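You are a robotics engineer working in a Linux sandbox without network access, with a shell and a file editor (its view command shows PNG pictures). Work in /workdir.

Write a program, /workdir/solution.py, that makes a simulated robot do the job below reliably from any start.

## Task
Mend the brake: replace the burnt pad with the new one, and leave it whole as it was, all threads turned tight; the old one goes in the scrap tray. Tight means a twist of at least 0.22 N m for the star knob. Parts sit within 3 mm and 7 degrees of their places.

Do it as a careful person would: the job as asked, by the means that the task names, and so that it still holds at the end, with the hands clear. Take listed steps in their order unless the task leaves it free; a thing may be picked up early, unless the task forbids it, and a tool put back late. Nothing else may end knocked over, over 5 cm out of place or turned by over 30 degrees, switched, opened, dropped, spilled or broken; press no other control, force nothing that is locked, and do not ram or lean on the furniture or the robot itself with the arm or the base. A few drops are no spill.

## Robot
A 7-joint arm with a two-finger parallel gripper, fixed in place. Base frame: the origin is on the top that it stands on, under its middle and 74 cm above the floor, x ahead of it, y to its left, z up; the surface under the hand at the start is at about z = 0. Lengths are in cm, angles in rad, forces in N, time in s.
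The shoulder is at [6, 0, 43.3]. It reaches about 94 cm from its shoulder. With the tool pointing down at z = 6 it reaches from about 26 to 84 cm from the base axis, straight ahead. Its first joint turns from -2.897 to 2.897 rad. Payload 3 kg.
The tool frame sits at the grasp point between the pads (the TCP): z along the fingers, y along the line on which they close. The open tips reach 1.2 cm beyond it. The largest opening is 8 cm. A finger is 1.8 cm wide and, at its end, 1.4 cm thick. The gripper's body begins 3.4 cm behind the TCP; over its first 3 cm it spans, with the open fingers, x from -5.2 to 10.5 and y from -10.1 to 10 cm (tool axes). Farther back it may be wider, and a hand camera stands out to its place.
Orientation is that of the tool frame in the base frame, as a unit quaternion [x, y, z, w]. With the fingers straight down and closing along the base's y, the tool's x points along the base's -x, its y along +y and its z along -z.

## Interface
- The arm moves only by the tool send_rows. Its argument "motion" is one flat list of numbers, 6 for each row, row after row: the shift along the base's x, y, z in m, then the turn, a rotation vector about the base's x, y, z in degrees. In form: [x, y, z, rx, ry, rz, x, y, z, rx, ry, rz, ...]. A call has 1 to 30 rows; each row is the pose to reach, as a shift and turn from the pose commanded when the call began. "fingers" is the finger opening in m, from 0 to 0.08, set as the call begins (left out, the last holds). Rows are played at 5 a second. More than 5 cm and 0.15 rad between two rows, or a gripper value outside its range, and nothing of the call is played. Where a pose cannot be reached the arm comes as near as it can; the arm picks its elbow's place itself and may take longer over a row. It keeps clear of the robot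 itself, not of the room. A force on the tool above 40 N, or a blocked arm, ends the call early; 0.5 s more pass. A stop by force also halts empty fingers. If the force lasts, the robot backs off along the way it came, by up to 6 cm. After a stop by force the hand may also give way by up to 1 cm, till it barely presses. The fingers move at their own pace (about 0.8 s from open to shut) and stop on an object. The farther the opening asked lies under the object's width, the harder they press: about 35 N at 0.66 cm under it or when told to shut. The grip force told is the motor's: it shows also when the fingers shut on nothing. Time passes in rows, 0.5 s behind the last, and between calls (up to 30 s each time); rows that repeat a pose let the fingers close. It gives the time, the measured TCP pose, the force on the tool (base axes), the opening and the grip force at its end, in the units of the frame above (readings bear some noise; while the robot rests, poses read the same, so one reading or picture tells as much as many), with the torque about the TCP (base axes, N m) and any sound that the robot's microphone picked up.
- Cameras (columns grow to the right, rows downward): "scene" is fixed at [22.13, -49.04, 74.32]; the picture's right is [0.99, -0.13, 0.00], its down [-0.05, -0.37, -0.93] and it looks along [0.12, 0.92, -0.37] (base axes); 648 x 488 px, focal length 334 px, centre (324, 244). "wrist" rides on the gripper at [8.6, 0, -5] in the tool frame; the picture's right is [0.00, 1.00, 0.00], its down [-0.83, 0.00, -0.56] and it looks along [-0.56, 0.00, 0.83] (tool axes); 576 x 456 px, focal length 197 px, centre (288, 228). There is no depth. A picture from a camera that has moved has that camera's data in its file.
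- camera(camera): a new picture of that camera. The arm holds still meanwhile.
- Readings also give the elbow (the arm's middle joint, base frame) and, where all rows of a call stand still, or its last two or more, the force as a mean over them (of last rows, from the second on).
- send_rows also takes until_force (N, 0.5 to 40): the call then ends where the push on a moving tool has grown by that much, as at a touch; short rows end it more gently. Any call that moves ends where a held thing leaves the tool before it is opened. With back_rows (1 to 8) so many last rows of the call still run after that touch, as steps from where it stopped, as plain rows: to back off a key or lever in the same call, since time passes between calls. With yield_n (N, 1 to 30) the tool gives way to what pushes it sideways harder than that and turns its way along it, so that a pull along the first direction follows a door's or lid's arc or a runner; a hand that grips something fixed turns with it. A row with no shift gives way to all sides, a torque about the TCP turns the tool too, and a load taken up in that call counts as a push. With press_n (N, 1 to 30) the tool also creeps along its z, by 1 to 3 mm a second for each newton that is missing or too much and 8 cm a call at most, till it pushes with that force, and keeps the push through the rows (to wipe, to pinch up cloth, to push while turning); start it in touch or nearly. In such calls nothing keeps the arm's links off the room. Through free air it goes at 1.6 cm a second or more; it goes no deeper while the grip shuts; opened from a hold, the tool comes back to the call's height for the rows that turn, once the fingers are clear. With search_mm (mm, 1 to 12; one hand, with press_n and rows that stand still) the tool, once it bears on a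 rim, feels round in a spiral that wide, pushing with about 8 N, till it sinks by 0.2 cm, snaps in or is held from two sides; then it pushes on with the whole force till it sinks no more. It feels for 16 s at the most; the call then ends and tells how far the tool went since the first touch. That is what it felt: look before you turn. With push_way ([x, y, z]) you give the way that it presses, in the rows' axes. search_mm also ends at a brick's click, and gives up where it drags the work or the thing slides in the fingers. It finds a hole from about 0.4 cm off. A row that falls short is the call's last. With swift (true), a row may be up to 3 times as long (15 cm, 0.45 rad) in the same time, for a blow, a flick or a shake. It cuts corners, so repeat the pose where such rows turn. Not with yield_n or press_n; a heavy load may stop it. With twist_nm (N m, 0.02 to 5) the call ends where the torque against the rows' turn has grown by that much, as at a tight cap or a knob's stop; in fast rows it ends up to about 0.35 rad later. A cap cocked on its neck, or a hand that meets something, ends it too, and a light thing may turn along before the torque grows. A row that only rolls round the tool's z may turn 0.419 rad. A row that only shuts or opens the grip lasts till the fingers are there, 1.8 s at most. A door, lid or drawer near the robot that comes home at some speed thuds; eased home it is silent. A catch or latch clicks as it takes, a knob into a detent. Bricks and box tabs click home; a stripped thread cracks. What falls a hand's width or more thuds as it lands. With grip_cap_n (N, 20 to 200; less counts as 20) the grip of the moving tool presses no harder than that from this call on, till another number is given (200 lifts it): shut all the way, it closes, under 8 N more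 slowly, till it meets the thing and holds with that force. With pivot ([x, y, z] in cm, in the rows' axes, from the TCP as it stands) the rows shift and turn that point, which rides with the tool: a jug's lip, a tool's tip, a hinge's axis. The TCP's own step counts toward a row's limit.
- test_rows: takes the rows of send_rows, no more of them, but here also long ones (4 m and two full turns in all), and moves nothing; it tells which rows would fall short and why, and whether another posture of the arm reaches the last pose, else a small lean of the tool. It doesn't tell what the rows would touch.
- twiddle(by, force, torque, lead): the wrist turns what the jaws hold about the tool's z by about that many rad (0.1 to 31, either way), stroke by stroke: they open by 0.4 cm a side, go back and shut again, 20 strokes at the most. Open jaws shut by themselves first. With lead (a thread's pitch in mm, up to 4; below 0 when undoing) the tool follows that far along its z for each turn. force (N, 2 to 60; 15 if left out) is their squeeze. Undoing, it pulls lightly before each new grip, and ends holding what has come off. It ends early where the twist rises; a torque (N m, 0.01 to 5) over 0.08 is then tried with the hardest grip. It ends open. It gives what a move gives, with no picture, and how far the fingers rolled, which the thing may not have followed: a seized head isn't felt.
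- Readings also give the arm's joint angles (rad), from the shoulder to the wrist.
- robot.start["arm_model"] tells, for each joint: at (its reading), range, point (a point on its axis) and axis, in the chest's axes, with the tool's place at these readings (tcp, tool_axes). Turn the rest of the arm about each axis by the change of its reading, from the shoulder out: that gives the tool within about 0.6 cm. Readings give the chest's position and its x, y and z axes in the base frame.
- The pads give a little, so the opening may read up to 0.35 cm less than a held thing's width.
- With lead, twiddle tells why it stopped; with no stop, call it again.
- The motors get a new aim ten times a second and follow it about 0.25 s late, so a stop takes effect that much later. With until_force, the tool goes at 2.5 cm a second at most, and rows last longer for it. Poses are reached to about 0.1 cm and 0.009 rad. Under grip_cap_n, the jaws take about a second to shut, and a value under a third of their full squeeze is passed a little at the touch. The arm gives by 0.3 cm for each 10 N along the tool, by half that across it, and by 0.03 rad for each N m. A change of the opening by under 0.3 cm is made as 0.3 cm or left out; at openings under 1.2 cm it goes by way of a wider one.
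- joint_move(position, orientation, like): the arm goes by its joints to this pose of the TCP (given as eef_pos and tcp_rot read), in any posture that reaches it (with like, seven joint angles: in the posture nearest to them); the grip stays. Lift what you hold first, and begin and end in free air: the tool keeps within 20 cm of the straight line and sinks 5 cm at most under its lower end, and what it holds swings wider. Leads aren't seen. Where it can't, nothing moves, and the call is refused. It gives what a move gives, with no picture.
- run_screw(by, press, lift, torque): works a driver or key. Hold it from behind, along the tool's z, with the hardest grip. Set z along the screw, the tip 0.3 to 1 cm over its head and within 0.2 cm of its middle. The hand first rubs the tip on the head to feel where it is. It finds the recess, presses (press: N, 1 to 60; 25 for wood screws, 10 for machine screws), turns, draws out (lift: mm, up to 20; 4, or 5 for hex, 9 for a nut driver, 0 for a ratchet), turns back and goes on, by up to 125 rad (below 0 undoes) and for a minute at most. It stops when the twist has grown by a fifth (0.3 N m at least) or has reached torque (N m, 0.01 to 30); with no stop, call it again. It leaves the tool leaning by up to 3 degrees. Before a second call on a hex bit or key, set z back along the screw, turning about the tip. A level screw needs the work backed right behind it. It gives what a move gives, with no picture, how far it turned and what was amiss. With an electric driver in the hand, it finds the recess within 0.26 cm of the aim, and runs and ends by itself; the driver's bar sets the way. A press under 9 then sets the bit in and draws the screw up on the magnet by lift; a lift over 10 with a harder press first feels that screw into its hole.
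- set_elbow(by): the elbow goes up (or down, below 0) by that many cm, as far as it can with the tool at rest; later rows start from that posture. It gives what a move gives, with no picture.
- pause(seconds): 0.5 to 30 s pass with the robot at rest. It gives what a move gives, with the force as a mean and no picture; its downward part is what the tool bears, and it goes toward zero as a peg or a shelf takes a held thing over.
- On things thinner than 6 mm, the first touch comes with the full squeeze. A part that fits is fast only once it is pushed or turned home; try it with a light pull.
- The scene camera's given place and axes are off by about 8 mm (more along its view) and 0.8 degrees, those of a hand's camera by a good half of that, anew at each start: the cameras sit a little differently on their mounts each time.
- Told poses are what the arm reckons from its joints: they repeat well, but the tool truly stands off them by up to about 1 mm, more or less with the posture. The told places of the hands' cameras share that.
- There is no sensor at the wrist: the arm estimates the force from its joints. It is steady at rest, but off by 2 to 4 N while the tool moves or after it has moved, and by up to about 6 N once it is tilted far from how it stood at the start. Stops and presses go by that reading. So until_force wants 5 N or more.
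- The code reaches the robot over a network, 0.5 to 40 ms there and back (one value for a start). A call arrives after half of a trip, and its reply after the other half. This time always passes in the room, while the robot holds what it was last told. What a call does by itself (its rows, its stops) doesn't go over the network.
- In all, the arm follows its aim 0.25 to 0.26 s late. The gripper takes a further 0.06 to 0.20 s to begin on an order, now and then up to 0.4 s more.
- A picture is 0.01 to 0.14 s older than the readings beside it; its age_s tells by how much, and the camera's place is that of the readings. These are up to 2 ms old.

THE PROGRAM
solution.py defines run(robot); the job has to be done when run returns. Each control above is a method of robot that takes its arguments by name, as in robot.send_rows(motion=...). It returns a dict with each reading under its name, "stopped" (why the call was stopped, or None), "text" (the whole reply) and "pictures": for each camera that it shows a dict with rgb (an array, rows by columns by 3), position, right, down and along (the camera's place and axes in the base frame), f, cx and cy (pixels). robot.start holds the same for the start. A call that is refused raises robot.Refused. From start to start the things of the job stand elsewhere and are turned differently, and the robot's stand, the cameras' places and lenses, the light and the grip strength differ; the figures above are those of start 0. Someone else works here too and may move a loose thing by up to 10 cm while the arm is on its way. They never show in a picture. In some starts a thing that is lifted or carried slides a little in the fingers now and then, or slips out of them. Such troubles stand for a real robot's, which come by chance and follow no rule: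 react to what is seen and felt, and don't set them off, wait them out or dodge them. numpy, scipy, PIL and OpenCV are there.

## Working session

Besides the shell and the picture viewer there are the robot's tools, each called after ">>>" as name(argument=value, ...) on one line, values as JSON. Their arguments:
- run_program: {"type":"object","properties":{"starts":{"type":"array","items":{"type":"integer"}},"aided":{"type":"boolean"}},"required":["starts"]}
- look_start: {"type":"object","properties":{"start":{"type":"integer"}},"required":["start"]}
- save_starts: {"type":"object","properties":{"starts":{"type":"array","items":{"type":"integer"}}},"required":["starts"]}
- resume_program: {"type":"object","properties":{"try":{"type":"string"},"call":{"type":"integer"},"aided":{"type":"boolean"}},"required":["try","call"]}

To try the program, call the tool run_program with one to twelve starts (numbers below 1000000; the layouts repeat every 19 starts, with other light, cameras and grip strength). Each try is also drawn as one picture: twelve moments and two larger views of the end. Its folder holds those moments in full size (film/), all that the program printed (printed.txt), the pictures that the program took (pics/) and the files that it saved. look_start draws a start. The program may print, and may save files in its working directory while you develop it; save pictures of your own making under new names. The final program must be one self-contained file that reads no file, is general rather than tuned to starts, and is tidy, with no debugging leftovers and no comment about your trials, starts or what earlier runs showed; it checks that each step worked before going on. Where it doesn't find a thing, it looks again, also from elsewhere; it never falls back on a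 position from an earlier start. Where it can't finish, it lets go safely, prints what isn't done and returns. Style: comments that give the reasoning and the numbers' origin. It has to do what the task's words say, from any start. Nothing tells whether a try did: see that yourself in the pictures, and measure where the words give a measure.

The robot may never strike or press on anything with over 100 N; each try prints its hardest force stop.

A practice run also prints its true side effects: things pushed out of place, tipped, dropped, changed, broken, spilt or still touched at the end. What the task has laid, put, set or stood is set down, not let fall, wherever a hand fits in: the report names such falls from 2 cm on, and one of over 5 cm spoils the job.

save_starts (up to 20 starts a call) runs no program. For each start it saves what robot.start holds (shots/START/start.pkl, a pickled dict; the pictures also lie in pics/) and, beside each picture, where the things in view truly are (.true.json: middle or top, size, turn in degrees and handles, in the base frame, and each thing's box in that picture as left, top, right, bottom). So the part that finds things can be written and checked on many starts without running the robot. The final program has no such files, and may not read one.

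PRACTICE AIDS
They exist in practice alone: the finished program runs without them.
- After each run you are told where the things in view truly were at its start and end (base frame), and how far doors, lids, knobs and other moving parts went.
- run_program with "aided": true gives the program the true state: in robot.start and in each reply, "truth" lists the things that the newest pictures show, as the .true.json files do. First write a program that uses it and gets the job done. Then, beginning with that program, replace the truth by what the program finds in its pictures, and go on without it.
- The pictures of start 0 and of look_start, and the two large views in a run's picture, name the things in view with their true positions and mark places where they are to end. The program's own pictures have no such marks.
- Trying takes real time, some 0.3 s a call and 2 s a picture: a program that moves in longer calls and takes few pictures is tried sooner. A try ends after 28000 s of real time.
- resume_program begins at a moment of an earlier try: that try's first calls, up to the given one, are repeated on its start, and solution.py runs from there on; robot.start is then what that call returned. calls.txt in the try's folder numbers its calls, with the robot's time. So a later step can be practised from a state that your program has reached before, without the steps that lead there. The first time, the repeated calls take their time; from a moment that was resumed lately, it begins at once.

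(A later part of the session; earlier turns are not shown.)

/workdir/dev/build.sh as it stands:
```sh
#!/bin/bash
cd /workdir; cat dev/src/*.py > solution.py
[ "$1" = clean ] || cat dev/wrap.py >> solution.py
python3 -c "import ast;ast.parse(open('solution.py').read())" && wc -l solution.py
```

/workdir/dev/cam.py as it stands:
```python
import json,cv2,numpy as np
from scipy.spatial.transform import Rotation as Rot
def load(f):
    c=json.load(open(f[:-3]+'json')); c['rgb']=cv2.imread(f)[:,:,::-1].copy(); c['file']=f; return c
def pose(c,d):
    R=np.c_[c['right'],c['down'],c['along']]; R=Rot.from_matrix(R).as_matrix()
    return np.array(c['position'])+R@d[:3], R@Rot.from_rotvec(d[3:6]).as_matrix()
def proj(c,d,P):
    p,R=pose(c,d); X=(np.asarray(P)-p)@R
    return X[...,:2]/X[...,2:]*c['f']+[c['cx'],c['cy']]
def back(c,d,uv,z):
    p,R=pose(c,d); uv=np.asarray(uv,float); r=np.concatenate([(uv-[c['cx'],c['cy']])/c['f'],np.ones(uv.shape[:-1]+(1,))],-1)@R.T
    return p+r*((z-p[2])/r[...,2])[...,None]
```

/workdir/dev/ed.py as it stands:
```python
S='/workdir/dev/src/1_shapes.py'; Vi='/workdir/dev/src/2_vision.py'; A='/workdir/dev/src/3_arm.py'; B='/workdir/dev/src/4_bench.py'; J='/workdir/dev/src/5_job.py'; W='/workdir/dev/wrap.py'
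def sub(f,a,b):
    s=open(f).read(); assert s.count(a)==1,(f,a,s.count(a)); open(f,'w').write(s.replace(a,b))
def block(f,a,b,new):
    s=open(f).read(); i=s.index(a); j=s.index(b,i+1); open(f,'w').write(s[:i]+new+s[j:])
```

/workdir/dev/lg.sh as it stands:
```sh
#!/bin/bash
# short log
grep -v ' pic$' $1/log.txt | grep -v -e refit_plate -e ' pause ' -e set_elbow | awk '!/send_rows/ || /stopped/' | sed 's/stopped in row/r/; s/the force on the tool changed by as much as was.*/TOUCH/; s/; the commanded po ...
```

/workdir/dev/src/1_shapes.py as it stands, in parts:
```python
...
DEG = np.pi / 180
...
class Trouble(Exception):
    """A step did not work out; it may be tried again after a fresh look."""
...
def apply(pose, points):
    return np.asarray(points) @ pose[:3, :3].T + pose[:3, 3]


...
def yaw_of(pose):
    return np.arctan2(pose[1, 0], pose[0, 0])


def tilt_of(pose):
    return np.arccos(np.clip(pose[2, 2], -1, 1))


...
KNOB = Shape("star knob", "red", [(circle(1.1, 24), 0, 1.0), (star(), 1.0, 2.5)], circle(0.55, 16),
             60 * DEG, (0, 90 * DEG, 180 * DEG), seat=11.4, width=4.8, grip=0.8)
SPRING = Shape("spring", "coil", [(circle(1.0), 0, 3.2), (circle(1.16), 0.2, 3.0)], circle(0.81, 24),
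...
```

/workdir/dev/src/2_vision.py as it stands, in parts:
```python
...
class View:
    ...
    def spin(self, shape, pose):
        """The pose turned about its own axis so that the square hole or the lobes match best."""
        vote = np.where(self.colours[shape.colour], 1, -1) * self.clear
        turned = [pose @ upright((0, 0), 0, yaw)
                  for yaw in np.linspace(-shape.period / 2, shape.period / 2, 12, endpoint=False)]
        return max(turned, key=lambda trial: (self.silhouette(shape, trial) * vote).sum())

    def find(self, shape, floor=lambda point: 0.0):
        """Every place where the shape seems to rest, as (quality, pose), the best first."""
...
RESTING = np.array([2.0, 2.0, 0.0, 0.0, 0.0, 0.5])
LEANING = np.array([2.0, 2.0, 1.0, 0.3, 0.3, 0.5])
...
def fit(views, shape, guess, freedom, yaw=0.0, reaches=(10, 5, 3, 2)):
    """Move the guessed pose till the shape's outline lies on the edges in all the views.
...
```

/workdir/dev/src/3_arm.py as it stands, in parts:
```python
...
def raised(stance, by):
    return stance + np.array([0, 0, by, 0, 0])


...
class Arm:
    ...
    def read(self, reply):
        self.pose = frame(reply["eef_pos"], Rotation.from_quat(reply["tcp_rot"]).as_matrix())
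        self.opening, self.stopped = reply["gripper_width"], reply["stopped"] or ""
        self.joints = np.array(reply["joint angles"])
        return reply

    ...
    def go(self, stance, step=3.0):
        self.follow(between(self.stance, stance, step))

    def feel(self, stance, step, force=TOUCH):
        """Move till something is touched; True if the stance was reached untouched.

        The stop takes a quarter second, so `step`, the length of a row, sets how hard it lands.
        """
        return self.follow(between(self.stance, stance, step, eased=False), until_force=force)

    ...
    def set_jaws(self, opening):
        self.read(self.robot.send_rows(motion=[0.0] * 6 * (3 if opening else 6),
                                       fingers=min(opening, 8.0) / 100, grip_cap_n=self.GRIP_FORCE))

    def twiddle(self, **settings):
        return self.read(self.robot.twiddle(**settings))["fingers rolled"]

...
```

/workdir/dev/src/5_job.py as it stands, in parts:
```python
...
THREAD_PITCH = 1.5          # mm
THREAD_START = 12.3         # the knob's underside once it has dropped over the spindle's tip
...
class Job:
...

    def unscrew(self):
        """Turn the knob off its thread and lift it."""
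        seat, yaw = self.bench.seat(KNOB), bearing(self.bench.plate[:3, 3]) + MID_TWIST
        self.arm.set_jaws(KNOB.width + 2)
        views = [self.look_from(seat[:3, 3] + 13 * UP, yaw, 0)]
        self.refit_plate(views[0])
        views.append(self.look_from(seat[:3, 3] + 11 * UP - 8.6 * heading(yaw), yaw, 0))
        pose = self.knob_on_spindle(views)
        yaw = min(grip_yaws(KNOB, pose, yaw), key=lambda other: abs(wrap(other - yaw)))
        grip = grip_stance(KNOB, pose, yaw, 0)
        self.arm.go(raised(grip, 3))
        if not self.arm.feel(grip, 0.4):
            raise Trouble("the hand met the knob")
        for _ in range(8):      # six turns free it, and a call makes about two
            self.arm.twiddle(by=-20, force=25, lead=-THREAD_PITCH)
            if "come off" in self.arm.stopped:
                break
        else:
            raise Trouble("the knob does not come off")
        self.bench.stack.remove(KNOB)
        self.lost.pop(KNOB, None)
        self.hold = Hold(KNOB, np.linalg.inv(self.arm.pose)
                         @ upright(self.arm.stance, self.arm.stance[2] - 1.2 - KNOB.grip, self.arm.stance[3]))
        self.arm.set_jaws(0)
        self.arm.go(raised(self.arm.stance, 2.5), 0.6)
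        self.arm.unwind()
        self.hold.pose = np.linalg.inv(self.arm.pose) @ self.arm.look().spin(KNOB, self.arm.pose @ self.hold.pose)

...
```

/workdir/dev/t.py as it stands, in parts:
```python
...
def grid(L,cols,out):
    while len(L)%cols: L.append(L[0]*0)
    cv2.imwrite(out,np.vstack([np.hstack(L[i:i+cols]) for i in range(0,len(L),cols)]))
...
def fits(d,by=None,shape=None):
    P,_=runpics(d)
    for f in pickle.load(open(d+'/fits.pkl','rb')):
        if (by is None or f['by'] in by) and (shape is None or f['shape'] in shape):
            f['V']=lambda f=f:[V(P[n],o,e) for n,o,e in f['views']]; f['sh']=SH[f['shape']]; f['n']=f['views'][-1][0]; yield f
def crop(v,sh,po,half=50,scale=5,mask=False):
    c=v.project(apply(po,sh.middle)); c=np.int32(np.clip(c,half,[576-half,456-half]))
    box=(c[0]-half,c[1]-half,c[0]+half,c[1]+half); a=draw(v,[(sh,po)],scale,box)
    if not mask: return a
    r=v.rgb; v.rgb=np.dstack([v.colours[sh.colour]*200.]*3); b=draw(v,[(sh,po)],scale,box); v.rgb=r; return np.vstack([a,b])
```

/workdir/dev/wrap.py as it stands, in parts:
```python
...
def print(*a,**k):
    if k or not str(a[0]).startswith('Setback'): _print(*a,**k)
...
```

```bash
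cd /workdir; for s in 3 11 14 7 1 2; do echo == $s; grep -e TROUBLE -e END runs/026_start$s/log.txt | cut -c1-150; done; dev/lg.sh runs/026_start1 | tail -90
```

```text
== 3
TROUBLE the knob does not come off (last support 0.76)
TROUBLE the knob does not come off (last support 0.72)
END cpu 27
== 11
END cpu 24
== 14
END cpu 18
== 7
TROUBLE stopped in row 14: the held thing left the tool; the commanded pose is now the measured one (last support 0.95)
END cpu 22
== 1
TROUBLE stopped in row 5: the held thing left the tool; the commanded pose is now the measured one (last support 0.44)
TROUBLE the star knob was not found (last support 0.65)
TROUBLE the star knob was not found (last support 0.67)
TROUBLE the star knob was not found (last support 0.72)
TROUBLE the star knob was not found (last support 0.69)
END cpu 34
== 2
END cpu 20
thread
   choose [20.26 45.35 10.24] tw60 yaw132 p48 cost 0.00 (best 0.00) via z32
   refit_hold spring [13.16 53.31 15.64] y90.0 t0.1 in-tool [-1.37  0.15  1.74] lp 48.0 s0.87 TRUE [13.2, 53.3, 15.8] y-84.0 t0
   has_slid False s0.22 TRUE [20.5, 45.1, 15.7] y-84.0 t0
   #278 send_rows t619 [20.26, 45.42, 10.23] F [-2.8, -3.4, 3.0] w 2.33 23.2  r 15: TOUCH
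   lower -0.15
pick star knob
   choose [ 6.37 47.09  2.  ] tw28 yaw117 p0 cost 0.15 (best 0.15) via z16
   confirm star knob [ 6.38 47.12  1.25] y117.0 t0.0 s0.91 TRUE [6.4, 47.0, 1.3] y116.0 t0
   lower 0.03
   confirm star knob [ 6.36 47.12  1.25] y115.9 t0.0 s0.44 TRUE [6.4, 47.0, 1.3] y116.0 t0
thread
   choose [20.45 45.14 14.34] tw45 yaw117 p0 cost 0.01 (best 0.01) via z16
   #296 send_rows t639 [6.38, 47.08, 15.64] F [-0.4, -0.5, 1.5] w 1.5 0.0  r 5: the held thing left the tool
TROUBLE r 5: the held thing left the tool
recover
retrieve star knob
search star knob
   choose [ 2.24 48.27 31.1 ] tw70 yaw165 p34 cost 0.00 (best 0.00) via z31
inspect star knob
   choose [ 4.05 50.64 11.1 ] tw27 yaw119 p34 cost 0.95 (best 0.95) via z31
   choose [10.29 54.21 11.11] tw34 yaw120 p34 cost 0.00 (best 0.00) via z11
   inspect none TRUE [6.4, 46.9, 1.7] y117.0 t40
   choose [-11.94  47.15  31.1 ] tw70 yaw-179 p34 cost 1.55 (best 1.55) via z35
   choose [16.76 49.28 31.1 ] tw70 yaw148 p34 cost 0.00 (best 0.00) via z35
   choose [ 2.58 36.26 31.1 ] tw54 yaw150 p34 cost 0.34 (best 0.34) via z31
   choose [ 2.36 62.26 31.1 ] tw71 yaw165 p34 cost 0.00 (best 0.00) via z31
   choose [-25.8  46.2  31.1] tw71 yaw-165 p34 cost 1.85 (best 1.85) via z35
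   choose [31.44 49.98 31.1 ] tw71 yaw134 p34 cost 0.00 (best 0.00) via z35
   choose [ 2.58 36.26 31.1 ] tw54 yaw150 p34 cost 0.34 (best 0.34) via z31
   choose [ 2.38 65.22 31.1 ] tw71 yaw165 p34 cost 0.00 (best 0.00) via z31
TROUBLE the star knob was not found (last support 0.65)
recover
retrieve star knob
search star knob
   choose [ 3.4  50.19 31.1 ] tw42 yaw135 p34 cost 0.52 (best 0.52) via z31
inspect star knob
   choose [ 6.16 51.18 11.1 ] tw0 yaw90 p34 cost 0.79 (best 0.79) via z31
   choose [13.22 51.14 11.2 ] tw8 yaw90 p34 cost 0.00 (best 0.00) via z11
   inspect none TRUE [6.4, 46.9, 1.7] y117.0 t40
   choose [-11.94  47.15  31.1 ] tw70 yaw-179 p34 cost 2.25 (best 2.25) via z35
   choose [16.07 47.14 31.1 ] tw100 yaw178 p34 cost 0.52 (best 0.52) via z35
   choose [ 4.21 37.81 31.1 ] tw27 yaw120 p34 cost 0.79 (best 0.79) via z31
   choose [ 2.31 60.02 31.1 ] tw101 yaw-165 p34 cost 0.52 (best 0.52) via z31
   choose [-24.69  44.24  31.1 ] tw101 yaw-135 p34 cost 2.37 (best 2.37) via z35
   choose [30.25 48.08 31.1 ] tw101 yaw164 p34 cost 0.52 (best 0.52) via z35
   choose [ 4.21 37.81 31.1 ] tw27 yaw120 p34 cost 0.79 (best 0.79) via z31
   choose [ 2.33 62.97 31.1 ] tw101 yaw-165 p34 cost 0.52 (best 0.52) via z31
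TROUBLE the star knob was not found (last support 0.67)
recover
retrieve star knob
search star knob
   choose [ 2.19 46.02 31.1 ] tw100 yaw-165 p34 cost 0.54 (best 0.54) via z31
inspect star knob
   choose [ 4.04 50.6  11.1 ] tw27 yaw119 p34 cost 2.17 (best 2.17) via z31
   choose [10.18 54.15 11.19] tw34 yaw119 p34 cost 0.70 (best 0.70) via z11
   inspect none TRUE [6.4, 46.9, 1.7] y117.0 t40
   choose [-4.53 50.26 31.1 ] tw-56 yaw46 p34 cost 2.36 (best 2.36) via z31
   choose [18.42 50.79 31.1 ] tw42 yaw118 p34 cost 0.52 (best 0.52) via z31
   choose [ 1.95 34.1  31.1 ] tw83 yaw180 p34 cost 1.28 (best 1.28) via z31
   choose [ 3.53 64.19 31.1 ] tw42 yaw135 p34 cost 0.52 (best 0.52) via z31
   choose [-25.78  48.45  31.1 ] tw42 yaw165 p34 cost 2.37 (best 2.37) via z35
   choose [33.43 51.04 31.1 ] tw42 yaw104 p34 cost 0.59 (best 0.59) via z35
   choose [ 1.95 34.1  31.1 ] tw83 yaw180 p34 cost 1.28 (best 1.28) via z33
   choose [ 3.55 67.14 31.1 ] tw42 yaw135 p34 cost 0.53 (best 0.53) via z31
inspect star knob
   choose [20.68 27.04 11.1 ] tw43 yaw104 p34 cost 0.87 (best 0.87) via z31
   choose [27.56 28.97 11.12] tw52 yaw105 p34 cost 0.02 (best 0.02) via z11
   inspect none TRUE [6.4, 46.9, 1.7] y117.0 t40
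TROUBLE the star knob was not found (last support 0.72)
recover
retrieve star knob
search star knob
   choose [ 2.24 48.27 31.1 ] tw70 yaw165 p34 cost 0.70 (best 0.70) via z31
inspect star knob
   choose [ 8.36 50.57 11.1 ] tw-28 yaw59 p34 cost 1.83 (best 1.83) via z31
   choose [ 2.44 54.12 11.1 ] tw-34 yaw59 p34 cost 0.00 (best 0.00) via z11
   inspect none TRUE [6.4, 46.9, 1.7] y117.0 t40
   choose [-11.34  44.98  31.1 ] tw100 yaw-149 p34 cost 2.37 (best 2.37) via z35
   choose [16.76 49.28 31.1 ] tw70 yaw148 p34 cost 0.70 (best 0.70) via z35
   choose [ 6.39 38.34 31.1 ] tw0 yaw90 p34 cost 1.31 (best 1.31) via z31
   choose [ 3.39 58.04 31.1 ] tw132 yaw-135 p34 cost 1.05 (best 1.05) via z31
   choose [-25.8  46.2  31.1] tw71 yaw-165 p34 cost 2.55 (best 2.55) via z35
   choose [31.44 49.98 31.1 ] tw71 yaw134 p34 cost 0.70 (best 0.70) via z35
   choose [ 6.39 38.34 31.1 ] tw0 yaw90 p34 cost 1.31 (best 1.31) via z31
   choose [ 3.41 60.99 31.1 ] tw132 yaw-135 p34 cost 1.05 (best 1.05) via z31
TROUBLE the star knob was not found (last support 0.69)
recover
withdraw
END cpu 34
```

```bash
cd /workdir; dev/lg.sh runs/026_start3 | grep -n -B14 -A6 TROUBLE | cut -c1-170 | head -150
```

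```text
5-   choose [ 9.8  49.75 32.06] tw165 yaw-110 p0 cost 0.00 (best 0.00) via z40
6-   choose [ 7.98 51.92 32.38] tw58 yaw145 p45 cost 0.00 (best 0.00) via z32
7-   survey [-0.11 -0.02 -0.38 -0.08 -0.08  0.25] plate [10.33 50.08  0.  ] y90.0 t0.0 tray [14.95 22.8   0.  ] y88.9 t0.0 ['[27.82 44.37  0.  ] y19.1 t
8-unscrew
9-   choose [ 4.81 56.76 19.46] tw39 yaw130 p0 cost 0.00 (best 0.00) via z32
10-   choose [10.34 50.18 17.46] tw45 yaw130 p0 cost 0.00 (best 0.00) via z19
11-   #43 twiddle t125 [10.5, 50.02, 13.6] F [0.0, -2.4, 0.9] w 7.14 0.0 -15.533  [ 0.44  0.81  0.94  2.26 -1.15  0.7  -3.36]
12-   #44 twiddle t190 [10.51, 50.01, 13.87] F [-1.9, 1.1, -0.2] w 7.14 0.1 -12.566  [ 0.41  0.82  0.96  2.27 -1.17  0.71 -3.34]
13-   #45 twiddle t256 [10.54, 50.02, 14.07] F [-2.4, -1.2, -1.3] w 7.14 0.1 -12.566  [ 0.4   0.83  0.98  2.27 -1.18  0.72 -3.35]
14-   #46 twiddle t279 [10.63, 49.97, 14.07] F [0.0, -1.6, 1.7] w 7.11 0.0 -0.384 it turns too hard, or the strokes slip, at about 1.19 N m [ 0.74  0.58 
15-   #47 twiddle t292 [10.61, 50.0, 14.07] F [-1.5, -1.6, 1.3] w 7.21 0.1 -0.279 it turns too hard, or the strokes slip, at about 1.20 N m [ 0.7   0.6  
16-   #48 twiddle t306 [10.62, 50.05, 14.06] F [-0.7, -1.9, 1.2] w 7.14 0.1 -0.279 it turns too hard, or the strokes slip, at about 1.17 N m [ 0.66  0.62
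17-   #49 twiddle t320 [10.66, 50.1, 14.07] F [-1.3, -1.3, 0.3] w 7.21 0.0 -0.506 it turns too hard, or the strokes slip, at about 1.21 N m [ 0.58  0.67 
18-   #50 twiddle t334 [10.63, 50.26, 14.05] F [-0.9, -1.6, -0.5] w 7.21 0.0 -0.524 it turns too hard, or the strokes slip, at about 1.21 N m [ 0.52  0.7
19:TROUBLE the knob does not come off (last support 0.76)
20-recover
21-unscrew
22-   choose [ 2.25 53.14 19.46] tw66 yaw160 p0 cost 0.52 (best 0.52) via z19
23-   choose [14.47 52.07 17.46] tw19 yaw100 p0 cost 0.52 (best 0.52) via z20
24-   #69 twiddle t372 [10.42, 50.05, 14.29] F [-1.2, 0.4, 0.1] w 4.73 37.5 -0.122 the force on the tool passed its limit at 40 N (the readings are from 
25-   #70 twiddle t384 [10.35, 50.07, 14.26] F [0.6, -1.3, 1.0] w 7.17 0.1 -0.105 it turns too hard, or the strokes slip, at about 1.22 N m [ 1.08  0.47 
26-   #71 twiddle t397 [10.33, 50.03, 14.27] F [-0.4, -1.4, 0.1] w 7.17 0.0 -0.279 it turns too hard, or the strokes slip, at about 1.26 N m [ 1.02  0.48
27-   #72 twiddle t419 [10.39, 49.88, 14.3] F [-0.6, -2.6, -0.7] w 7.17 0.0 -0.75 it turns too hard, or the strokes slip, at about 1.19 N m [ 0.84  0.53 
28-   #73 twiddle t433 [10.49, 49.82, 14.29] F [-2.6, -0.5, 0.8] w 7.11 0.1 -0.524 it turns too hard, or the strokes slip, at about 1.19 N m [ 0.73  0.57
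29-   #74 twiddle t447 [10.63, 49.81, 14.29] F [1.9, -2.0, -0.4] w 7.14 0.0 -0.524 it turns too hard, or the strokes slip, at about 1.19 N m [ 0.63  0.62
30-   #75 twiddle t470 [10.87, 49.97, 14.35] F [1.1, -0.3, -0.6] w 4.69 37.7 -1.169 the force on the tool passed its limit at 40 N (the readings are from
31-   #76 twiddle t482 [10.87, 49.99, 14.32] F [-1.8, -0.8, -0.9] w 7.11 0.0 -0.105 it turns too hard, or the strokes slip, at about 1.21 N m [ 0.9   0.5
32:TROUBLE the knob does not come off (last support 0.72)
33-recover
34-unscrew
35-   choose [ 8.94 58.63 19.46] tw13 yaw100 p0 cost 0.58 (best 0.58) via z19
36-   choose [ 7.78 46.52 17.46] tw72 yaw160 p0 cost 0.58 (best 0.58) via z27
37-   #94 twiddle t519 [10.23, 50.08, 14.12] F [-0.4, -2.1, -1.8] w 7.11 0.0 -0.506 it turns too hard, or the strokes slip, at about 1.20 N m [ 1.32  0.4
38-   #95 twiddle t533 [10.05, 50.02, 14.11] F [-1.1, -2.1, -0.2] w 7.21 0.1 -0.227 it turns too hard, or the strokes slip, at about 1.15 N m [ 1.26  0.4
```

```bash
cd /workdir; dev/lg.sh runs/026_start3 230 | sed -n 34,62p; for s in 11 14 7 1 2; do echo == $s; grep twiddle runs/026_start$s/log.txt | cut -c1-220; done; grep twiddle runs/023_start3/log.txt | cut -c1-220
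```

```text
unscrew
   choose [ 8.94 58.63 19.46] tw13 yaw100 p0 cost 0.58 (best 0.58) via z19
   choose [ 7.78 46.52 17.46] tw72 yaw160 p0 cost 0.58 (best 0.58) via z27
   #94 twiddle t519 [10.23, 50.08, 14.12] F [-0.4, -2.1, -1.8] w 7.11 0.0 -0.506 it turns too hard, or the strokes slip, at about 1.20 N m [ 1.32  0.45  0.14  2.36 -0.18  0.34 -1.3 ]
   #95 twiddle t533 [10.05, 50.02, 14.11] F [-1.1, -2.1, -0.2] w 7.21 0.1 -0.227 it turns too hard, or the strokes slip, at about 1.15 N m [ 1.26  0.45  0.19  2.36 -0.26  0.35 -1.46]
   #96 twiddle t546 [10.06, 49.89, 14.08] F [-1.9, -0.4, 1.6] w 7.14 0.1 -0.279 it turns too hard, or the strokes slip, at about 1.07 N m [ 1.2   0.46  0.25  2.36 -0.34  0.36 -1.65]
   #97 twiddle t563 [10.74, 49.73, 14.62] F [-2.1, -2.5, -0.5] w 4.73 37.9 -2.112 it has come off its thread and is still held [ 0.69  0.57  0.69  2.32 -0.81  0.5  -3.44]
park
   choose [-3.44 51.9   1.98] tw29 yaw130 p-0 cost 0.93 (best 0.93) via z17
   refit_hold star knob [-3.46 51.76  7.3 ] y127.1 t0.8 in-tool [0.17 0.16 1.99] lp 0.7 s0.92 TRUE [-3.2, 51.5, 7.5] y7.0 t1
   lower -0.23
   confirm star knob [-3.29 51.67  1.25] y125.9 t0.0 s0.97 TRUE [-3.2, 51.6, 1.3] y6.0 t0
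slide_off spring
   choose [10.17 50.3  10.27] tw50 yaw135 p48 cost 0.00 (best 0.00) via z16
   lower 0.02
park
   choose [-2.39 38.81  2.09] tw33 yaw135 p48 cost 1.48 (best 1.48) via z18
   refit_hold spring [-2.24 38.49  7.49] y90.0 t0.7 in-tool [-1.28  0.17  1.81] lp 48.1 s0.89 TRUE [-2.1, 38.4, 7.6] y-90.0 t0
   #130 send_rows t623 [-2.37, 38.74, 2.1] F [-0.3, -0.6, 0.2] w 2.31 37.7  r 9: TOUCH
   lower -0.07
   confirm spring [-2.23 38.46  1.6 ] y89.8 t0.0 s0.57 TRUE [-2.1, 38.4, 1.6] y-90.0 t0
slide_off thrust ring
   choose [10.16 50.26  8.89] tw50 yaw135 p48 cost 0.00 (best 0.00) via z16
   lower 0.05
park
   choose [39.92 38.47  1.64] tw86 yaw135 p48 cost 1.61 (best 1.61) via z17
   refit_hold thrust ring [39.98 38.22  6.26] y89.9 t2.6 in-tool [-1.08  0.16  1.56] lp 50.2 s0.83 TRUE [40.1, 38.2, 6.5] y-90.0 t0
   #151 send_rows t660 [39.94, 38.53, 1.62] F [-2.0, -0.7, 1.6] w 3.06 37.9  r 10: TOUCH
   lower -0.30
== 11
   #41 twiddle t119 [44.98, -10.5, 13.73] F [2.0, 0.7, 0.2] w 7.1 0.0 -15.359  [-1.13  0.43  0.68  2.6  -0.95  0.35 -3.41]
   #42 twiddle t181 [45.04, -10.45, 14.06] F [0.8, -0.3, -1.3] w 7.1 0.1 -12.566  [-1.1   0.41  0.67  2.61 -0.93  0.33 -3.43]
   #43 twiddle t262 [44.97, -10.46, 14.81] F [1.4, -1.5, -2.2] w 4.72 24.5 -13.596 it has come off its thread and is still held [-0.65  0.28  0.29  2.67 -0.5   0.23 -1.59]
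   #308 twiddle t786 [45.05, -10.46, 13.87] F [1.5, 0.8, 0.1] w 7.14 0.0 19.548  [ 0.41  0.37 -0.51  2.63  0.76  0.25  1.99]
   #309 twiddle t852 [45.1, -10.53, 13.51] F [0.8, -0.1, -0.5] w 7.14 0.1 15.708  [ 0.47  0.4  -0.56  2.62  0.85  0.26  1.93]
   #310 twiddle t878 [45.02, -10.47, 13.41] F [0.9, -0.2, 0.6] w 7.14 0.0 2.356 the twist at the wrist rose to the torque asked for [ 0.19  0.35 -0.33  2.65  0.56  0.2   0.87]
   #311 twiddle t890 [45.03, -10.52, 13.38] F [1.6, 0.6, 0.8] w 7.14 0.1 0.017 the twist at the wrist rose to the torque asked for [ 0.19  0.35 -0.33  2.65  0.57  0.2   0.89]
== 14
   #40 twiddle t120 [55.02, 15.41, 13.6] F [-1.8, 0.7, 0.7] w 7.14 0.1 -15.882  [-0.55  0.68  0.76  2.25 -0.95  0.56 -3.41]
   #41 twiddle t184 [55.01, 15.42, 13.82] F [-1.4, -0.1, 0.9] w 7.14 0.1 -12.566  [-0.59  0.7   0.81  2.24 -0.96  0.6  -3.42]
   #42 twiddle t247 [55.03, 15.4, 14.57] F [-1.5, 0.0, -0.8] w 4.72 22.5 -12.566 it has come off its thread and is still held [-0.61  0.69  0.83  2.25 -0.94  0.61 -3.43]
   #305 twiddle t760 [55.0, 15.47, 13.94] F [-3.1, 0.0, -0.4] w 7.14 0.0 19.024  [ 0.94  0.56 -0.55  2.28  0.68  0.46  2.08]
   #306 twiddle t826 [54.99, 15.45, 13.46] F [0.0, -0.6, 0.2] w 7.14 0.0 15.533  [ 0.79  0.53 -0.41  2.3   0.56  0.39  1.99]
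   #307 twiddle t862 [55.08, 15.48, 13.41] F [-2.0, -1.2, -0.3] w 7.1 0.1 3.211 the twist at the wrist rose to the torque asked for [ 0.19  0.48  0.1   2.32 -0.14  0.34 -0.2 ]
   #308 twiddle t876 [55.1, 15.47, 13.38] F [-1.5, 0.5, 1.1] w 7.1 0.1 0.017 the twist at the wrist rose to the torque asked for [ 0.23  0.48  0.07  2.32 -0.09  0.34 -0.05]
== 7
   #42 twiddle t121 [46.28, 24.28, 13.75] F [2.0, -1.8, 0.4] w 7.14 0.0 -15.359  [-0.4   0.63  0.81  2.38 -1.04  0.53 -3.36]
   #43 twiddle t185 [46.3, 24.33, 14.14] F [0.2, -0.8, 0.0] w 7.11 0.0 -12.566  [-0.45  0.64  0.86  2.38 -1.03  0.56 -3.4 ]
   #44 twiddle t247 [46.29, 24.35, 14.96] F [1.4, -1.0, -0.4] w 4.71 25.3 -12.566 it has come off its thread and is still held [-0.47  0.63  0.89  2.39 -1.01  0.58 -3.41]
   #325 twiddle t789 [46.26, 24.27, 13.82] F [1.2, -0.9, 0.7] w 7.14 0.1 19.024  [ 1.13  0.47 -0.49  2.42  0.65  0.38  2.07]
   #326 twiddle t855 [46.3, 24.34, 13.45] F [0.1, -1.3, 0.3] w 7.14 0.0 15.708  [ 1.13  0.48 -0.48  2.42  0.65  0.36  2.08]
   #327 twiddle t891 [46.28, 24.34, 13.31] F [0.7, -1.0, 0.7] w 7.14 0.1 3.211 the twist at the wrist rose to the torque asked for [ 0.45  0.41  0.07  2.47 -0.11  0.26 -0.17]
   #328 twiddle t904 [46.31, 24.33, 13.3] F [1.2, -1.2, 0.2] w 7.14 0.1 0.0 the twist at the wrist rose to the torque asked for [ 0.45  0.41  0.07  2.47 -0.11  0.26 -0.16]
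== 1
   #40 twiddle t119 [20.47, 45.05, 13.58] F [-0.2, -0.5, 1.4] w 7.12 0.0 -16.406  [ 0.23  0.7   0.89  2.36 -1.12  0.59 -3.4 ]
   #41 twiddle t194 [20.48, 45.02, 14.0] F [0.9, 1.1, 0.1] w 7.12 0.1 -15.708  [ 0.16  0.74  0.96  2.36 -1.16  0.65 -3.4 ]
   #42 twiddle t225 [20.51, 45.06, 14.56] F [-1.1, 0.6, -0.9] w 4.72 23.0 -6.283 it has come off its thread and is still held [ 0.14  0.75  0.98  2.36 -1.15  0.67 -3.4 ]
== 2
   #40 twiddle t121 [20.53, 50.02, 13.71] F [0.4, 1.3, -1.1] w 7.1 0.2 -16.232  [ 0.32  0.8   0.89  2.2  -1.06  0.69 -3.27]
   #41 twiddle t182 [20.52, 50.02, 14.04] F [1.7, -0.1, -2.5] w 7.1 0.1 -12.566  [ 0.29  0.81  0.93  2.21 -1.12  0.71 -3.24]
   #42 twiddle t228 [20.59, 50.02, 14.75] F [-0.6, -0.5, -2.4] w 4.7 24.7 -9.425 it has come off its thread and is still held [ 0.27  0.8   0.95  2.22 -1.11  0.72 -3.25]
   #312 twiddle t735 [20.53, 50.0, 13.82] F [0.6, -0.5, -1.9] w 7.13 0.1 18.85  [ 1.65  0.51 -0.32  2.28  0.41  0.4   2.08]
   #313 twiddle t798 [20.56, 50.04, 13.44] F [-0.4, 1.9, -2.3] w 7.13 0.3 15.708  [ 1.68  0.53 -0.34  2.27  0.43  0.41  2.08]
   #314 twiddle t834 [20.53, 49.96, 13.36] F [0.2, -0.7, -2.0] w 7.13 0.1 3.211 the twist at the wrist rose to the torque asked for [ 1.06  0.51  0.2   2.29 -0.27  0.38  0.02]
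   #315 twiddle t846 [20.54, 50.01, 13.37] F [0.3, 0.2, -3.3] w 7.16 0.1 0.122 the twist at the wrist rose to the torque asked for [ 1.09  0.5   0.17  2.29 -0.23  0.37  0.17]
   #36 twiddle t123 [10.48, 50.03, 13.58] F [-1.7, 0.4, -0.7] w 7.14 0.0 -15.533  [ 0.44  0.81  0.94  2.26 -1.14  0.7  -3.37]
   #37 twiddle t189 [10.55, 49.98, 13.84] F [-1.8, -1.7, -0.4] w 7.14 0.0 -12.566  [ 0.42  0.82  0.97  2.26 -1.18  0.72 -3.35]
   #38 twiddle t251 [10.56, 49.99, 14.52] F [-0.7, 1.2, -1.5] w 4.73 22.9 -12.566 it has come off its thread and is still held [ 0.41  0.81  0.98  2.27 -1.17  0.73 -3.36]
```

```bash
cd /workdir; cat > /tmp/a.py <<'EOF'
exec(open('/workdir/dev/t.py').read())
L=[]
for f in fits('runs/026_start3',by=['knob_on_spindle']):
    print(f['n'],f['pose'][:3,3],yaw_of(f['pose'])/DEG,f['support'],f['truth'] and (f['truth']['centre'],f['truth']['yaw'],f['truth']['tilt']))
    last=f
seen=set()
for f in fits('runs/026_start3',by=['knob_on_spindle']):
    if f['n'] in seen: continue
    seen.add(f['n'])
    for v in f['V'](): L.append(crop(v,KNOB,f['pose'],80,3))
grid(L,4,'/tmp/m.png')
EOF
python3 /tmp/a.py; sed -n 40,48p runs/026_start3/calls.txt | cut -c1-400
```

```text
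40 [10.35 50.07 11.26] -29.650679417089037 0.7729468599033816 ([10.5, 50.0, 12.6], -90.0, 0)
40 [10.35 50.06 11.25] -29.663554322371393 0.7584541062801933 ([10.5, 50.0, 12.6], -90.0, 0)
40 [10.35 50.07 11.26] 30.33142713265506 0.7681159420289855 ([10.5, 50.0, 12.6], -90.0, 0)
40 [10.35 50.06 11.25] 30.334404282760598 0.7584541062801933 ([10.5, 50.0, 12.6], -90.0, 0)
66 [10.39 50.06 12.19] 19.949485155467844 0.7230769230769231 ([10.5, 50.0, 13.5], 80.0, 0)
66 [10.4  50.06 12.19] 19.65802791985867 0.717948717948718 ([10.5, 50.0, 13.5], 80.0, 0)
66 [10.39 50.06 12.19] 19.966123690768367 0.7282051282051282 ([10.5, 50.0, 13.5], 80.0, 0)
66 [10.4  50.06 12.19] 19.657753512322287 0.717948717948718 ([10.5, 50.0, 13.5], 80.0, 0)
91 [10.34 50.12 12.12] 18.617992655934444 0.835820895522388 ([10.5, 50.0, 13.5], 79.0, 0)
91 [10.34 50.12 12.12] 18.60732959300983 0.845771144278607 ([10.5, 50.0, 13.5], 79.0, 0)
91 [10.34 50.12 12.12] 18.566648603415935 0.85 ([10.5, 50.0, 13.5], 79.0, 0)
91 [10.34 50.12 12.12] 18.608361164822078 0.8407960199004975 ([10.5, 50.0, 13.5], 79.0, 0)
365 [10.35 50.11 11.21] -13.948605669292512 0.8390243902439024 ([10.5, 50.0, 12.6], -14.0, 0)
365 [10.35 50.12 11.21] -13.90652579714739 0.8390243902439024 ([10.5, 50.0, 12.6], -14.0, 0)
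365 [10.35 50.11 11.22] -13.950274103361885 0.8341463414634146 ([10.5, 50.0, 12.6], -14.0, 0)
365 [10.35 50.12 11.21] -13.942427843366222 0.8341463414634146 ([10.5, 50.0, 12.6], -14.0, 0)
40 49.6 s camera
41 51.5 s send_rows
42 53.9 s send_rows
43 125.0 s twiddle
44 189.7 s twiddle
45 255.8 s twiddle
46 278.9 s twiddle
47 292.3 s twiddle
48 306.3 s twiddle
```

View /tmp/m.png

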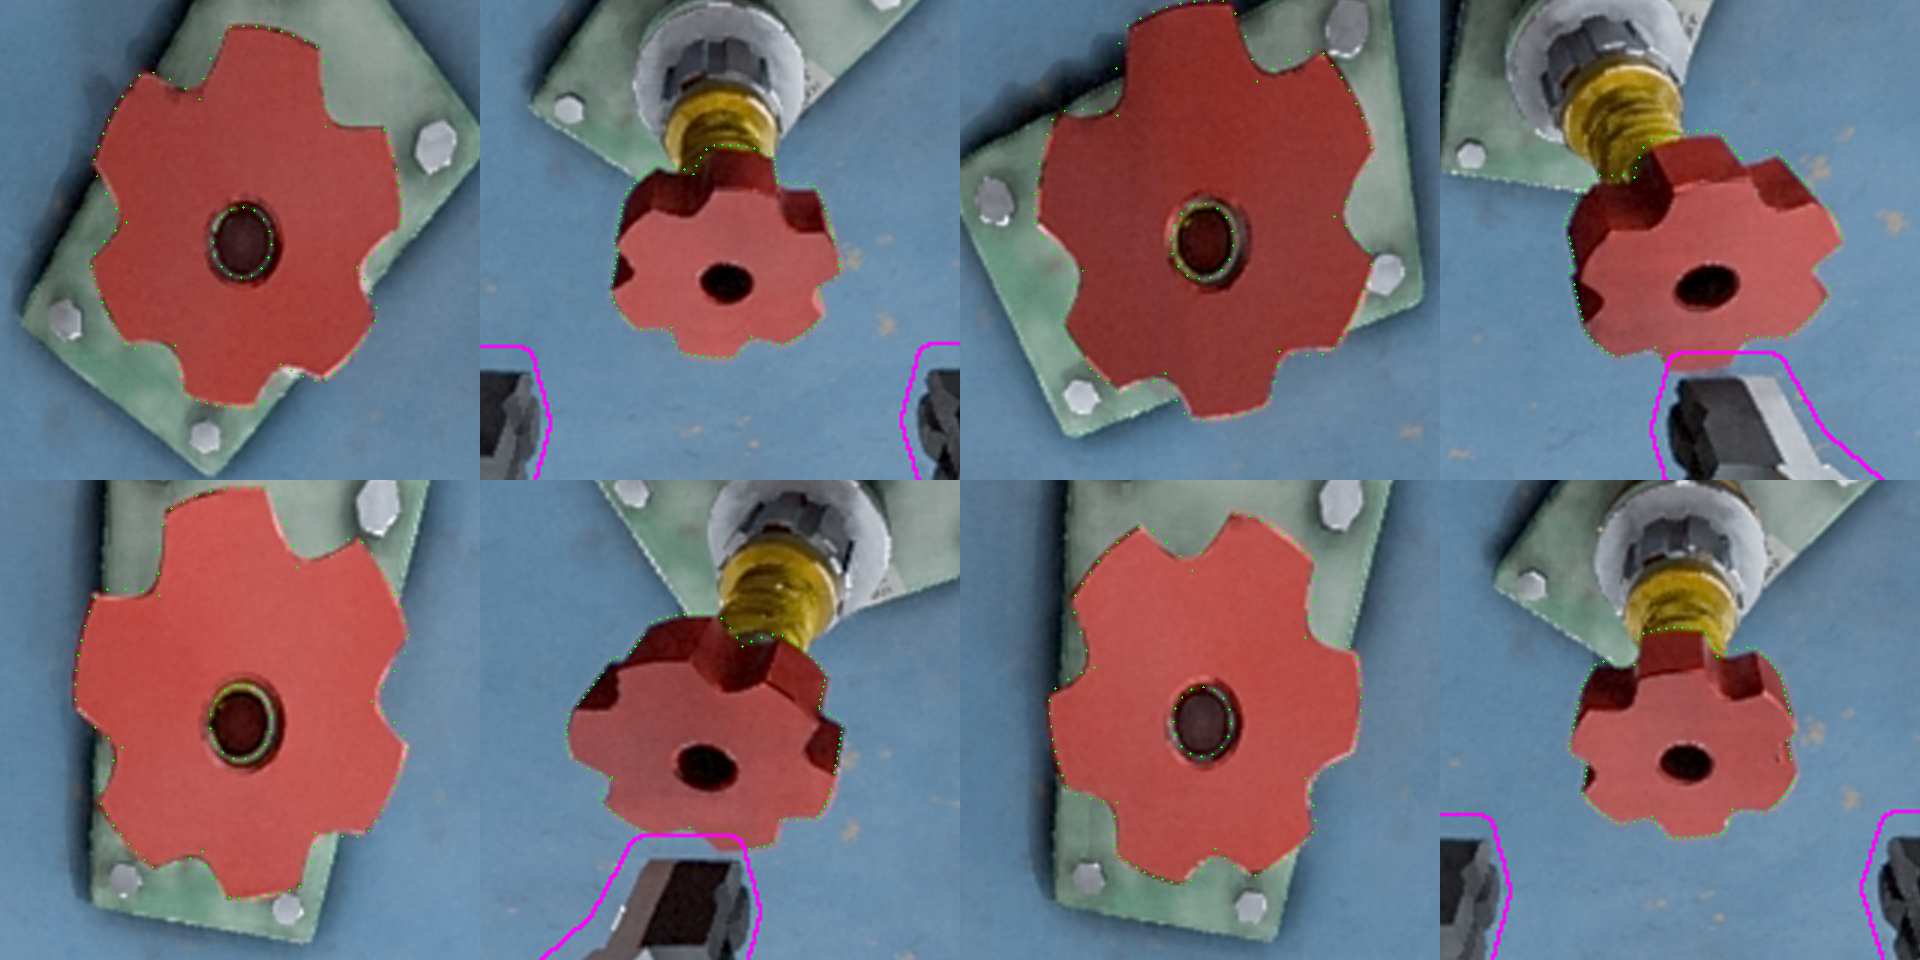

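```bash
cd /workdir; cat > solution.py <<'EOF'
def run(robot):
    def show(n,r): print(n,r['eef_pos'],r['contact_force'],r['wrist_torque'],r['gripper_width'],r['gripper_force'],r['stopped'])
    print(robot.start['text'])
    show('shut',robot.send_rows(motion=[0.]*36,fingers=0,grip_cap_n=35))
    rows=[]
    for k in range(1,16): rows+=[0,0,0.001*k,0,0,0]
    show('pull',robot.send_rows(motion=rows,until_force=12))
    show('pull',robot.send_rows(motion=rows,until_force=12))
    r=robot.camera(camera='wrist'); print([t for t in r['truth'] if t['name']=='star knob'])
EOF
```

```text
(no output)
```

>>> resume_program(try="026_start3", call=46, aided=true)

```text
start 3: the program ran to its end; ended at 288 s after 4 calls; force stops 0; side effects: brk knob is still touched; picture: runs/027_start3/film.png
truly, at the start (base frame, cm): new pad middle [27.9, 44.3, 0.5], turned 109.0 degrees; brake hub middle [10.5, 50.0, 5.6], turned -90.0 degrees; brass thrust ring middle [10.5, 50.0, 7.7], turned -90.0 degrees; yellow spring middle [10.5, 50.0, 9.8], turned -90.0 degrees; star knob middle [10.5, 50.0, 12.6], turned -90.0 degrees; burnt pad middle [10.5, 50.0, 3.4], turned -90.0 degrees; scrap tray top [15.0, 23.0, 0.3], turned 90.0 degrees; scrap tray middle [15.0, 23.0, 1.5], turned -90.0 degrees
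truly, at the end (base frame, cm): new pad middle [27.9, 44.3, 0.5], turned 109.0 degrees; brake hub middle [10.5, 50.0, 5.6], turned -90.0 degrees; brass thrust ring middle [10.5, 50.0, 7.7], turned -90.0 degrees; yellow spring middle [10.5, 50.0, 9.8], turned -90.0 degrees; star knob middle [10.5, 50.0, 16.5], turned 80.0 degrees; burnt pad middle [10.5, 50.0, 3.5], turned -90.0 degrees; scrap tray top [15.0, 23.0, 0.3], turned 90.0 degrees; scrap tray middle [15.0, 23.0, 1.5], turned -90.0 degrees; leaflet middle [29.8, 85.1, 13.3], turned -91.0 degrees
time: 278.9
eef_pos: [10.63, 49.98, 14.07]
tcp_rot: [0.989, -0.147, -0.003, 0.0]
contact_force: [0.0, -1.6, 1.7]
mean force: [0.14, -1.49, 1.85]
wrist_torque: [0.28, -0.2, -0.06]
gripper_width: 7.11
gripper_force: 0.0
joint angles: [0.744, 0.576, 0.639, 2.313, -0.78, 0.473, -0.822]
elbow: [19.41, 19.0, 66.18]
chest position: [0.0, -0.01, 43.3]
chest axes: [[1.0, 0.0, 0.0], [0.0, 1.0, 0.0], [0.0, 0.0, 1.0]]
fingers rolled: -0.384
strokes: 2
stopped: it turns too hard, or the strokes slip, at about 1.19 N m
shut [10.64, 49.99, 14.07] [-0.3, -1.5, 1.9] [0.27, -0.21, -0.08] 4.73 38.0 None
pull [10.54, 50.01, 15.51] [0.8, -0.5, -1.5] [0.16, 0.0, -0.28] 4.73 37.5 None
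pull [10.62, 49.99, 17.04] [-0.3, -1.8, -1.9] [0.3, -0.11, -0.13] 4.73 38.2 None
[{'name': 'star knob', 'centre': [10.5, 50.0, 16.5], 'size': [4.8, 4.8, 2.5], 'yaw': 80.0, 'tilt': 0, 'foot_top_z': [15.3, 17.8]}]
```

```bash
cd /workdir; cat > /tmp/e.py <<'EOF'
exec(open('/workdir/dev/ed.py').read())
sub(S,"(0, 90 * DEG, 180 * DEG), seat=11.4","(0, 40 * DEG, 90 * DEG, 180 * DEG), seat=11.4")
block(J,'''        for _ in range(8):      # six turns''','''        self.bench.stack.remove(KNOB)''','''        # At the thread's end the knob stops turning, and a light pull takes it off.
        left = (THREAD_START - pose[2, 3]) * 10 / THREAD_PITCH * 2 * np.pi
        for _ in range(8):      # six turns free it, and a call makes about two
            if left < 10 and self.gives_to_pull():
                break
            left -= abs(self.arm.twiddle(by=-20, force=25, lead=-THREAD_PITCH))
            if "come off" in self.arm.stopped:
                break
            if self.arm.stopped:
                left = 0
        else:
            raise Trouble("the knob does not come off")
''')
sub(J,'''    def unscrew(self):''','''    def gives_to_pull(self):
        """Grip and pull lightly. True if the thing came along; otherwise the hand goes back."""
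        self.arm.set_jaws(0)
        stance = self.arm.stance
        if self.arm.feel(raised(stance, 1.0), 0.12, force=10):
            return True
        self.arm.go(stance, 0.3)
        return False

    def unscrew(self):''')
EOF
python3 /tmp/e.py && dev/build.sh; cat > /tmp/a.py <<'EOF'
exec(open('/workdir/dev/t.py').read())
L=[]; seen=set()
for f in fits('runs/026_start1',by=['inspect']):
    if f['n'] in seen: continue
    seen.add(f['n']); vs=f['V']()
    for v in vs:
        for q,p in v.find(KNOB)[:2]:
            for fr in (RESTING,LEANING):
                p2,s=fit(vs,KNOB,p,fr); print(f['n'],'q%.2f'%q,apply(p2,KNOB.middle),'tilt %.0f s%.2f'%(tilt_of(p2)/DEG,s),'az %.0f'%(np.arctan2(p2[1,2],p2[0,2])/DEG))
        q,p=v.find(KNOB)[0]; L.append(crop(v,KNOB,fit(vs,KNOB,p,RESTING)[0],50,4))
grid(L[:8],4,'/tmp/m.png')
EOF
python3 /tmp/a.py | head -40
```

```text
1661 solution.py
314 q0.66 [ 6.32 46.95  1.67] tilt 40 s0.64 az -171
314 q0.66 [ 6.32 47.01  1.55] tilt 41 s0.94 az -153
314 q0.41 [ 6.1  46.91  1.25] tilt 0 s0.44 az 0
314 q0.41 [ 5.89 46.95  0.82] tilt 11 s0.42 az -14
314 q0.76 [ 6.36 47.03  1.67] tilt 40 s0.90 az -156
314 q0.76 [ 6.32 47.02  1.55] tilt 41 s0.93 az -153
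314 q0.61 [ 6.09 46.91  2.31] tilt 90 s0.41 az 23
314 q0.61 [ 6.01 46.89  2.3 ] tilt 91 s0.46 az 25
372 q0.62 [ 6.35 46.93  1.67] tilt 40 s0.64 az -171
372 q0.62 [ 6.32 47.04  1.51] tilt 41 s0.94 az -153
372 q0.45 [ 6.04 46.91  1.25] tilt 180 s0.41 az -3
372 q0.45 [ 5.76 46.77  1.97] tilt 144 s0.79 az 26
372 q0.79 [ 6.37 47.05  1.67] tilt 40 s0.91 az -154
372 q0.79 [ 6.32 47.04  1.51] tilt 41 s0.95 az -153
372 q0.50 [ 6.02 46.89  2.31] tilt 90 s0.37 az 22
372 q0.50 [ 5.83 46.89  1.91] tilt 84 s0.49 az 18
434 q0.65 [ 6.32 46.95  1.67] tilt 40 s0.62 az -170
434 q0.65 [ 6.32 47.01  1.55] tilt 41 s0.94 az -154
434 q0.42 [ 6.08 46.9   1.25] tilt 0 s0.43 az 0
434 q0.42 [ 5.83 46.82  1.08] tilt 15 s0.41 az 17
434 q0.74 [ 6.36 47.    1.67] tilt 40 s0.85 az -160
434 q0.74 [ 6.32 47.01  1.56] tilt 41 s0.95 az -154
434 q0.49 [ 6.09 46.9   2.31] tilt 90 s0.38 az 31
434 q0.49 [ 5.95 46.84  2.08] tilt 93 s0.40 az 30
500 q0.60 [ 6.41 46.94  1.67] tilt 40 s0.69 az 178
500 q0.60 [ 6.4  47.06  1.57] tilt 41 s0.98 az -153
500 q0.43 [ 6.19 46.94  1.25] tilt 0 s0.52 az 0
500 q0.43 [ 6.25 46.87  1.17] tilt 7 s0.63 az 160
500 q0.71 [ 6.29 47.13  1.67] tilt 40 s0.70 az -125
500 q0.71 [ 6.4  47.06  1.54] tilt 41 s0.98 az -151
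500 q0.64 [ 6.2  46.94  1.25] tilt 0 s0.51 az 0
500 q0.64 [ 6.23 46.87  1.2 ] tilt 8 s0.61 az 154
```

View /tmp/m.png

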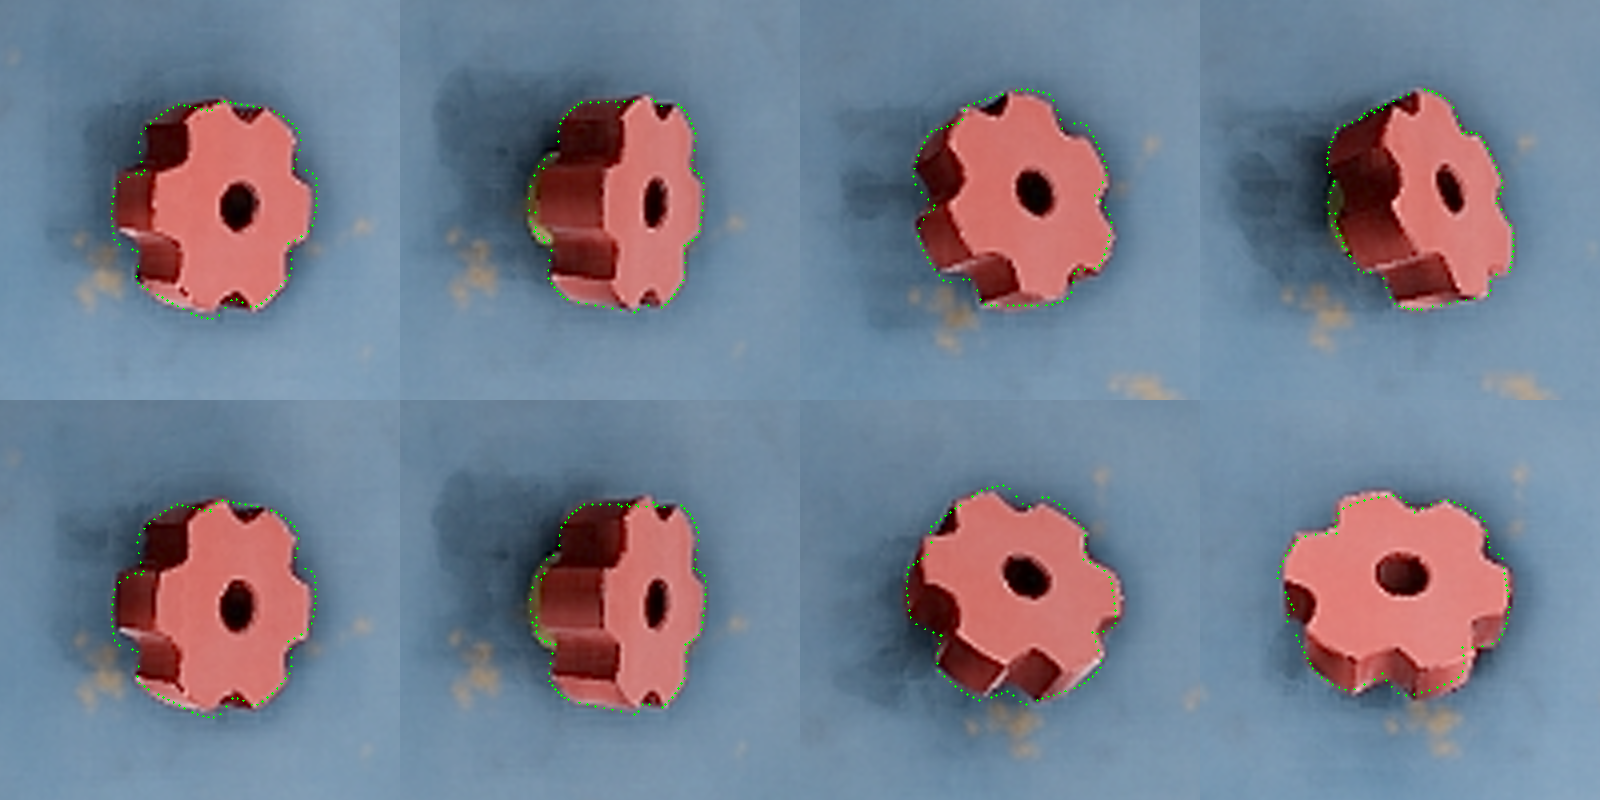

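```bash
cd /workdir; cat > /tmp/e.py <<'EOF'
exec(open('/workdir/dev/ed.py').read())
sub(Vi,'''        """The pose turned about its own axis so that the square hole or the lobes match best."""
''','''        """A flat-lying part turned about its own axis so that the square hole or the lobes match best."""
        if np.sin(tilt_of(pose)) > 0.3:
            return pose
''')
EOF
python3 /tmp/e.py && dev/build.sh
```

```text
1663 solution.py
```

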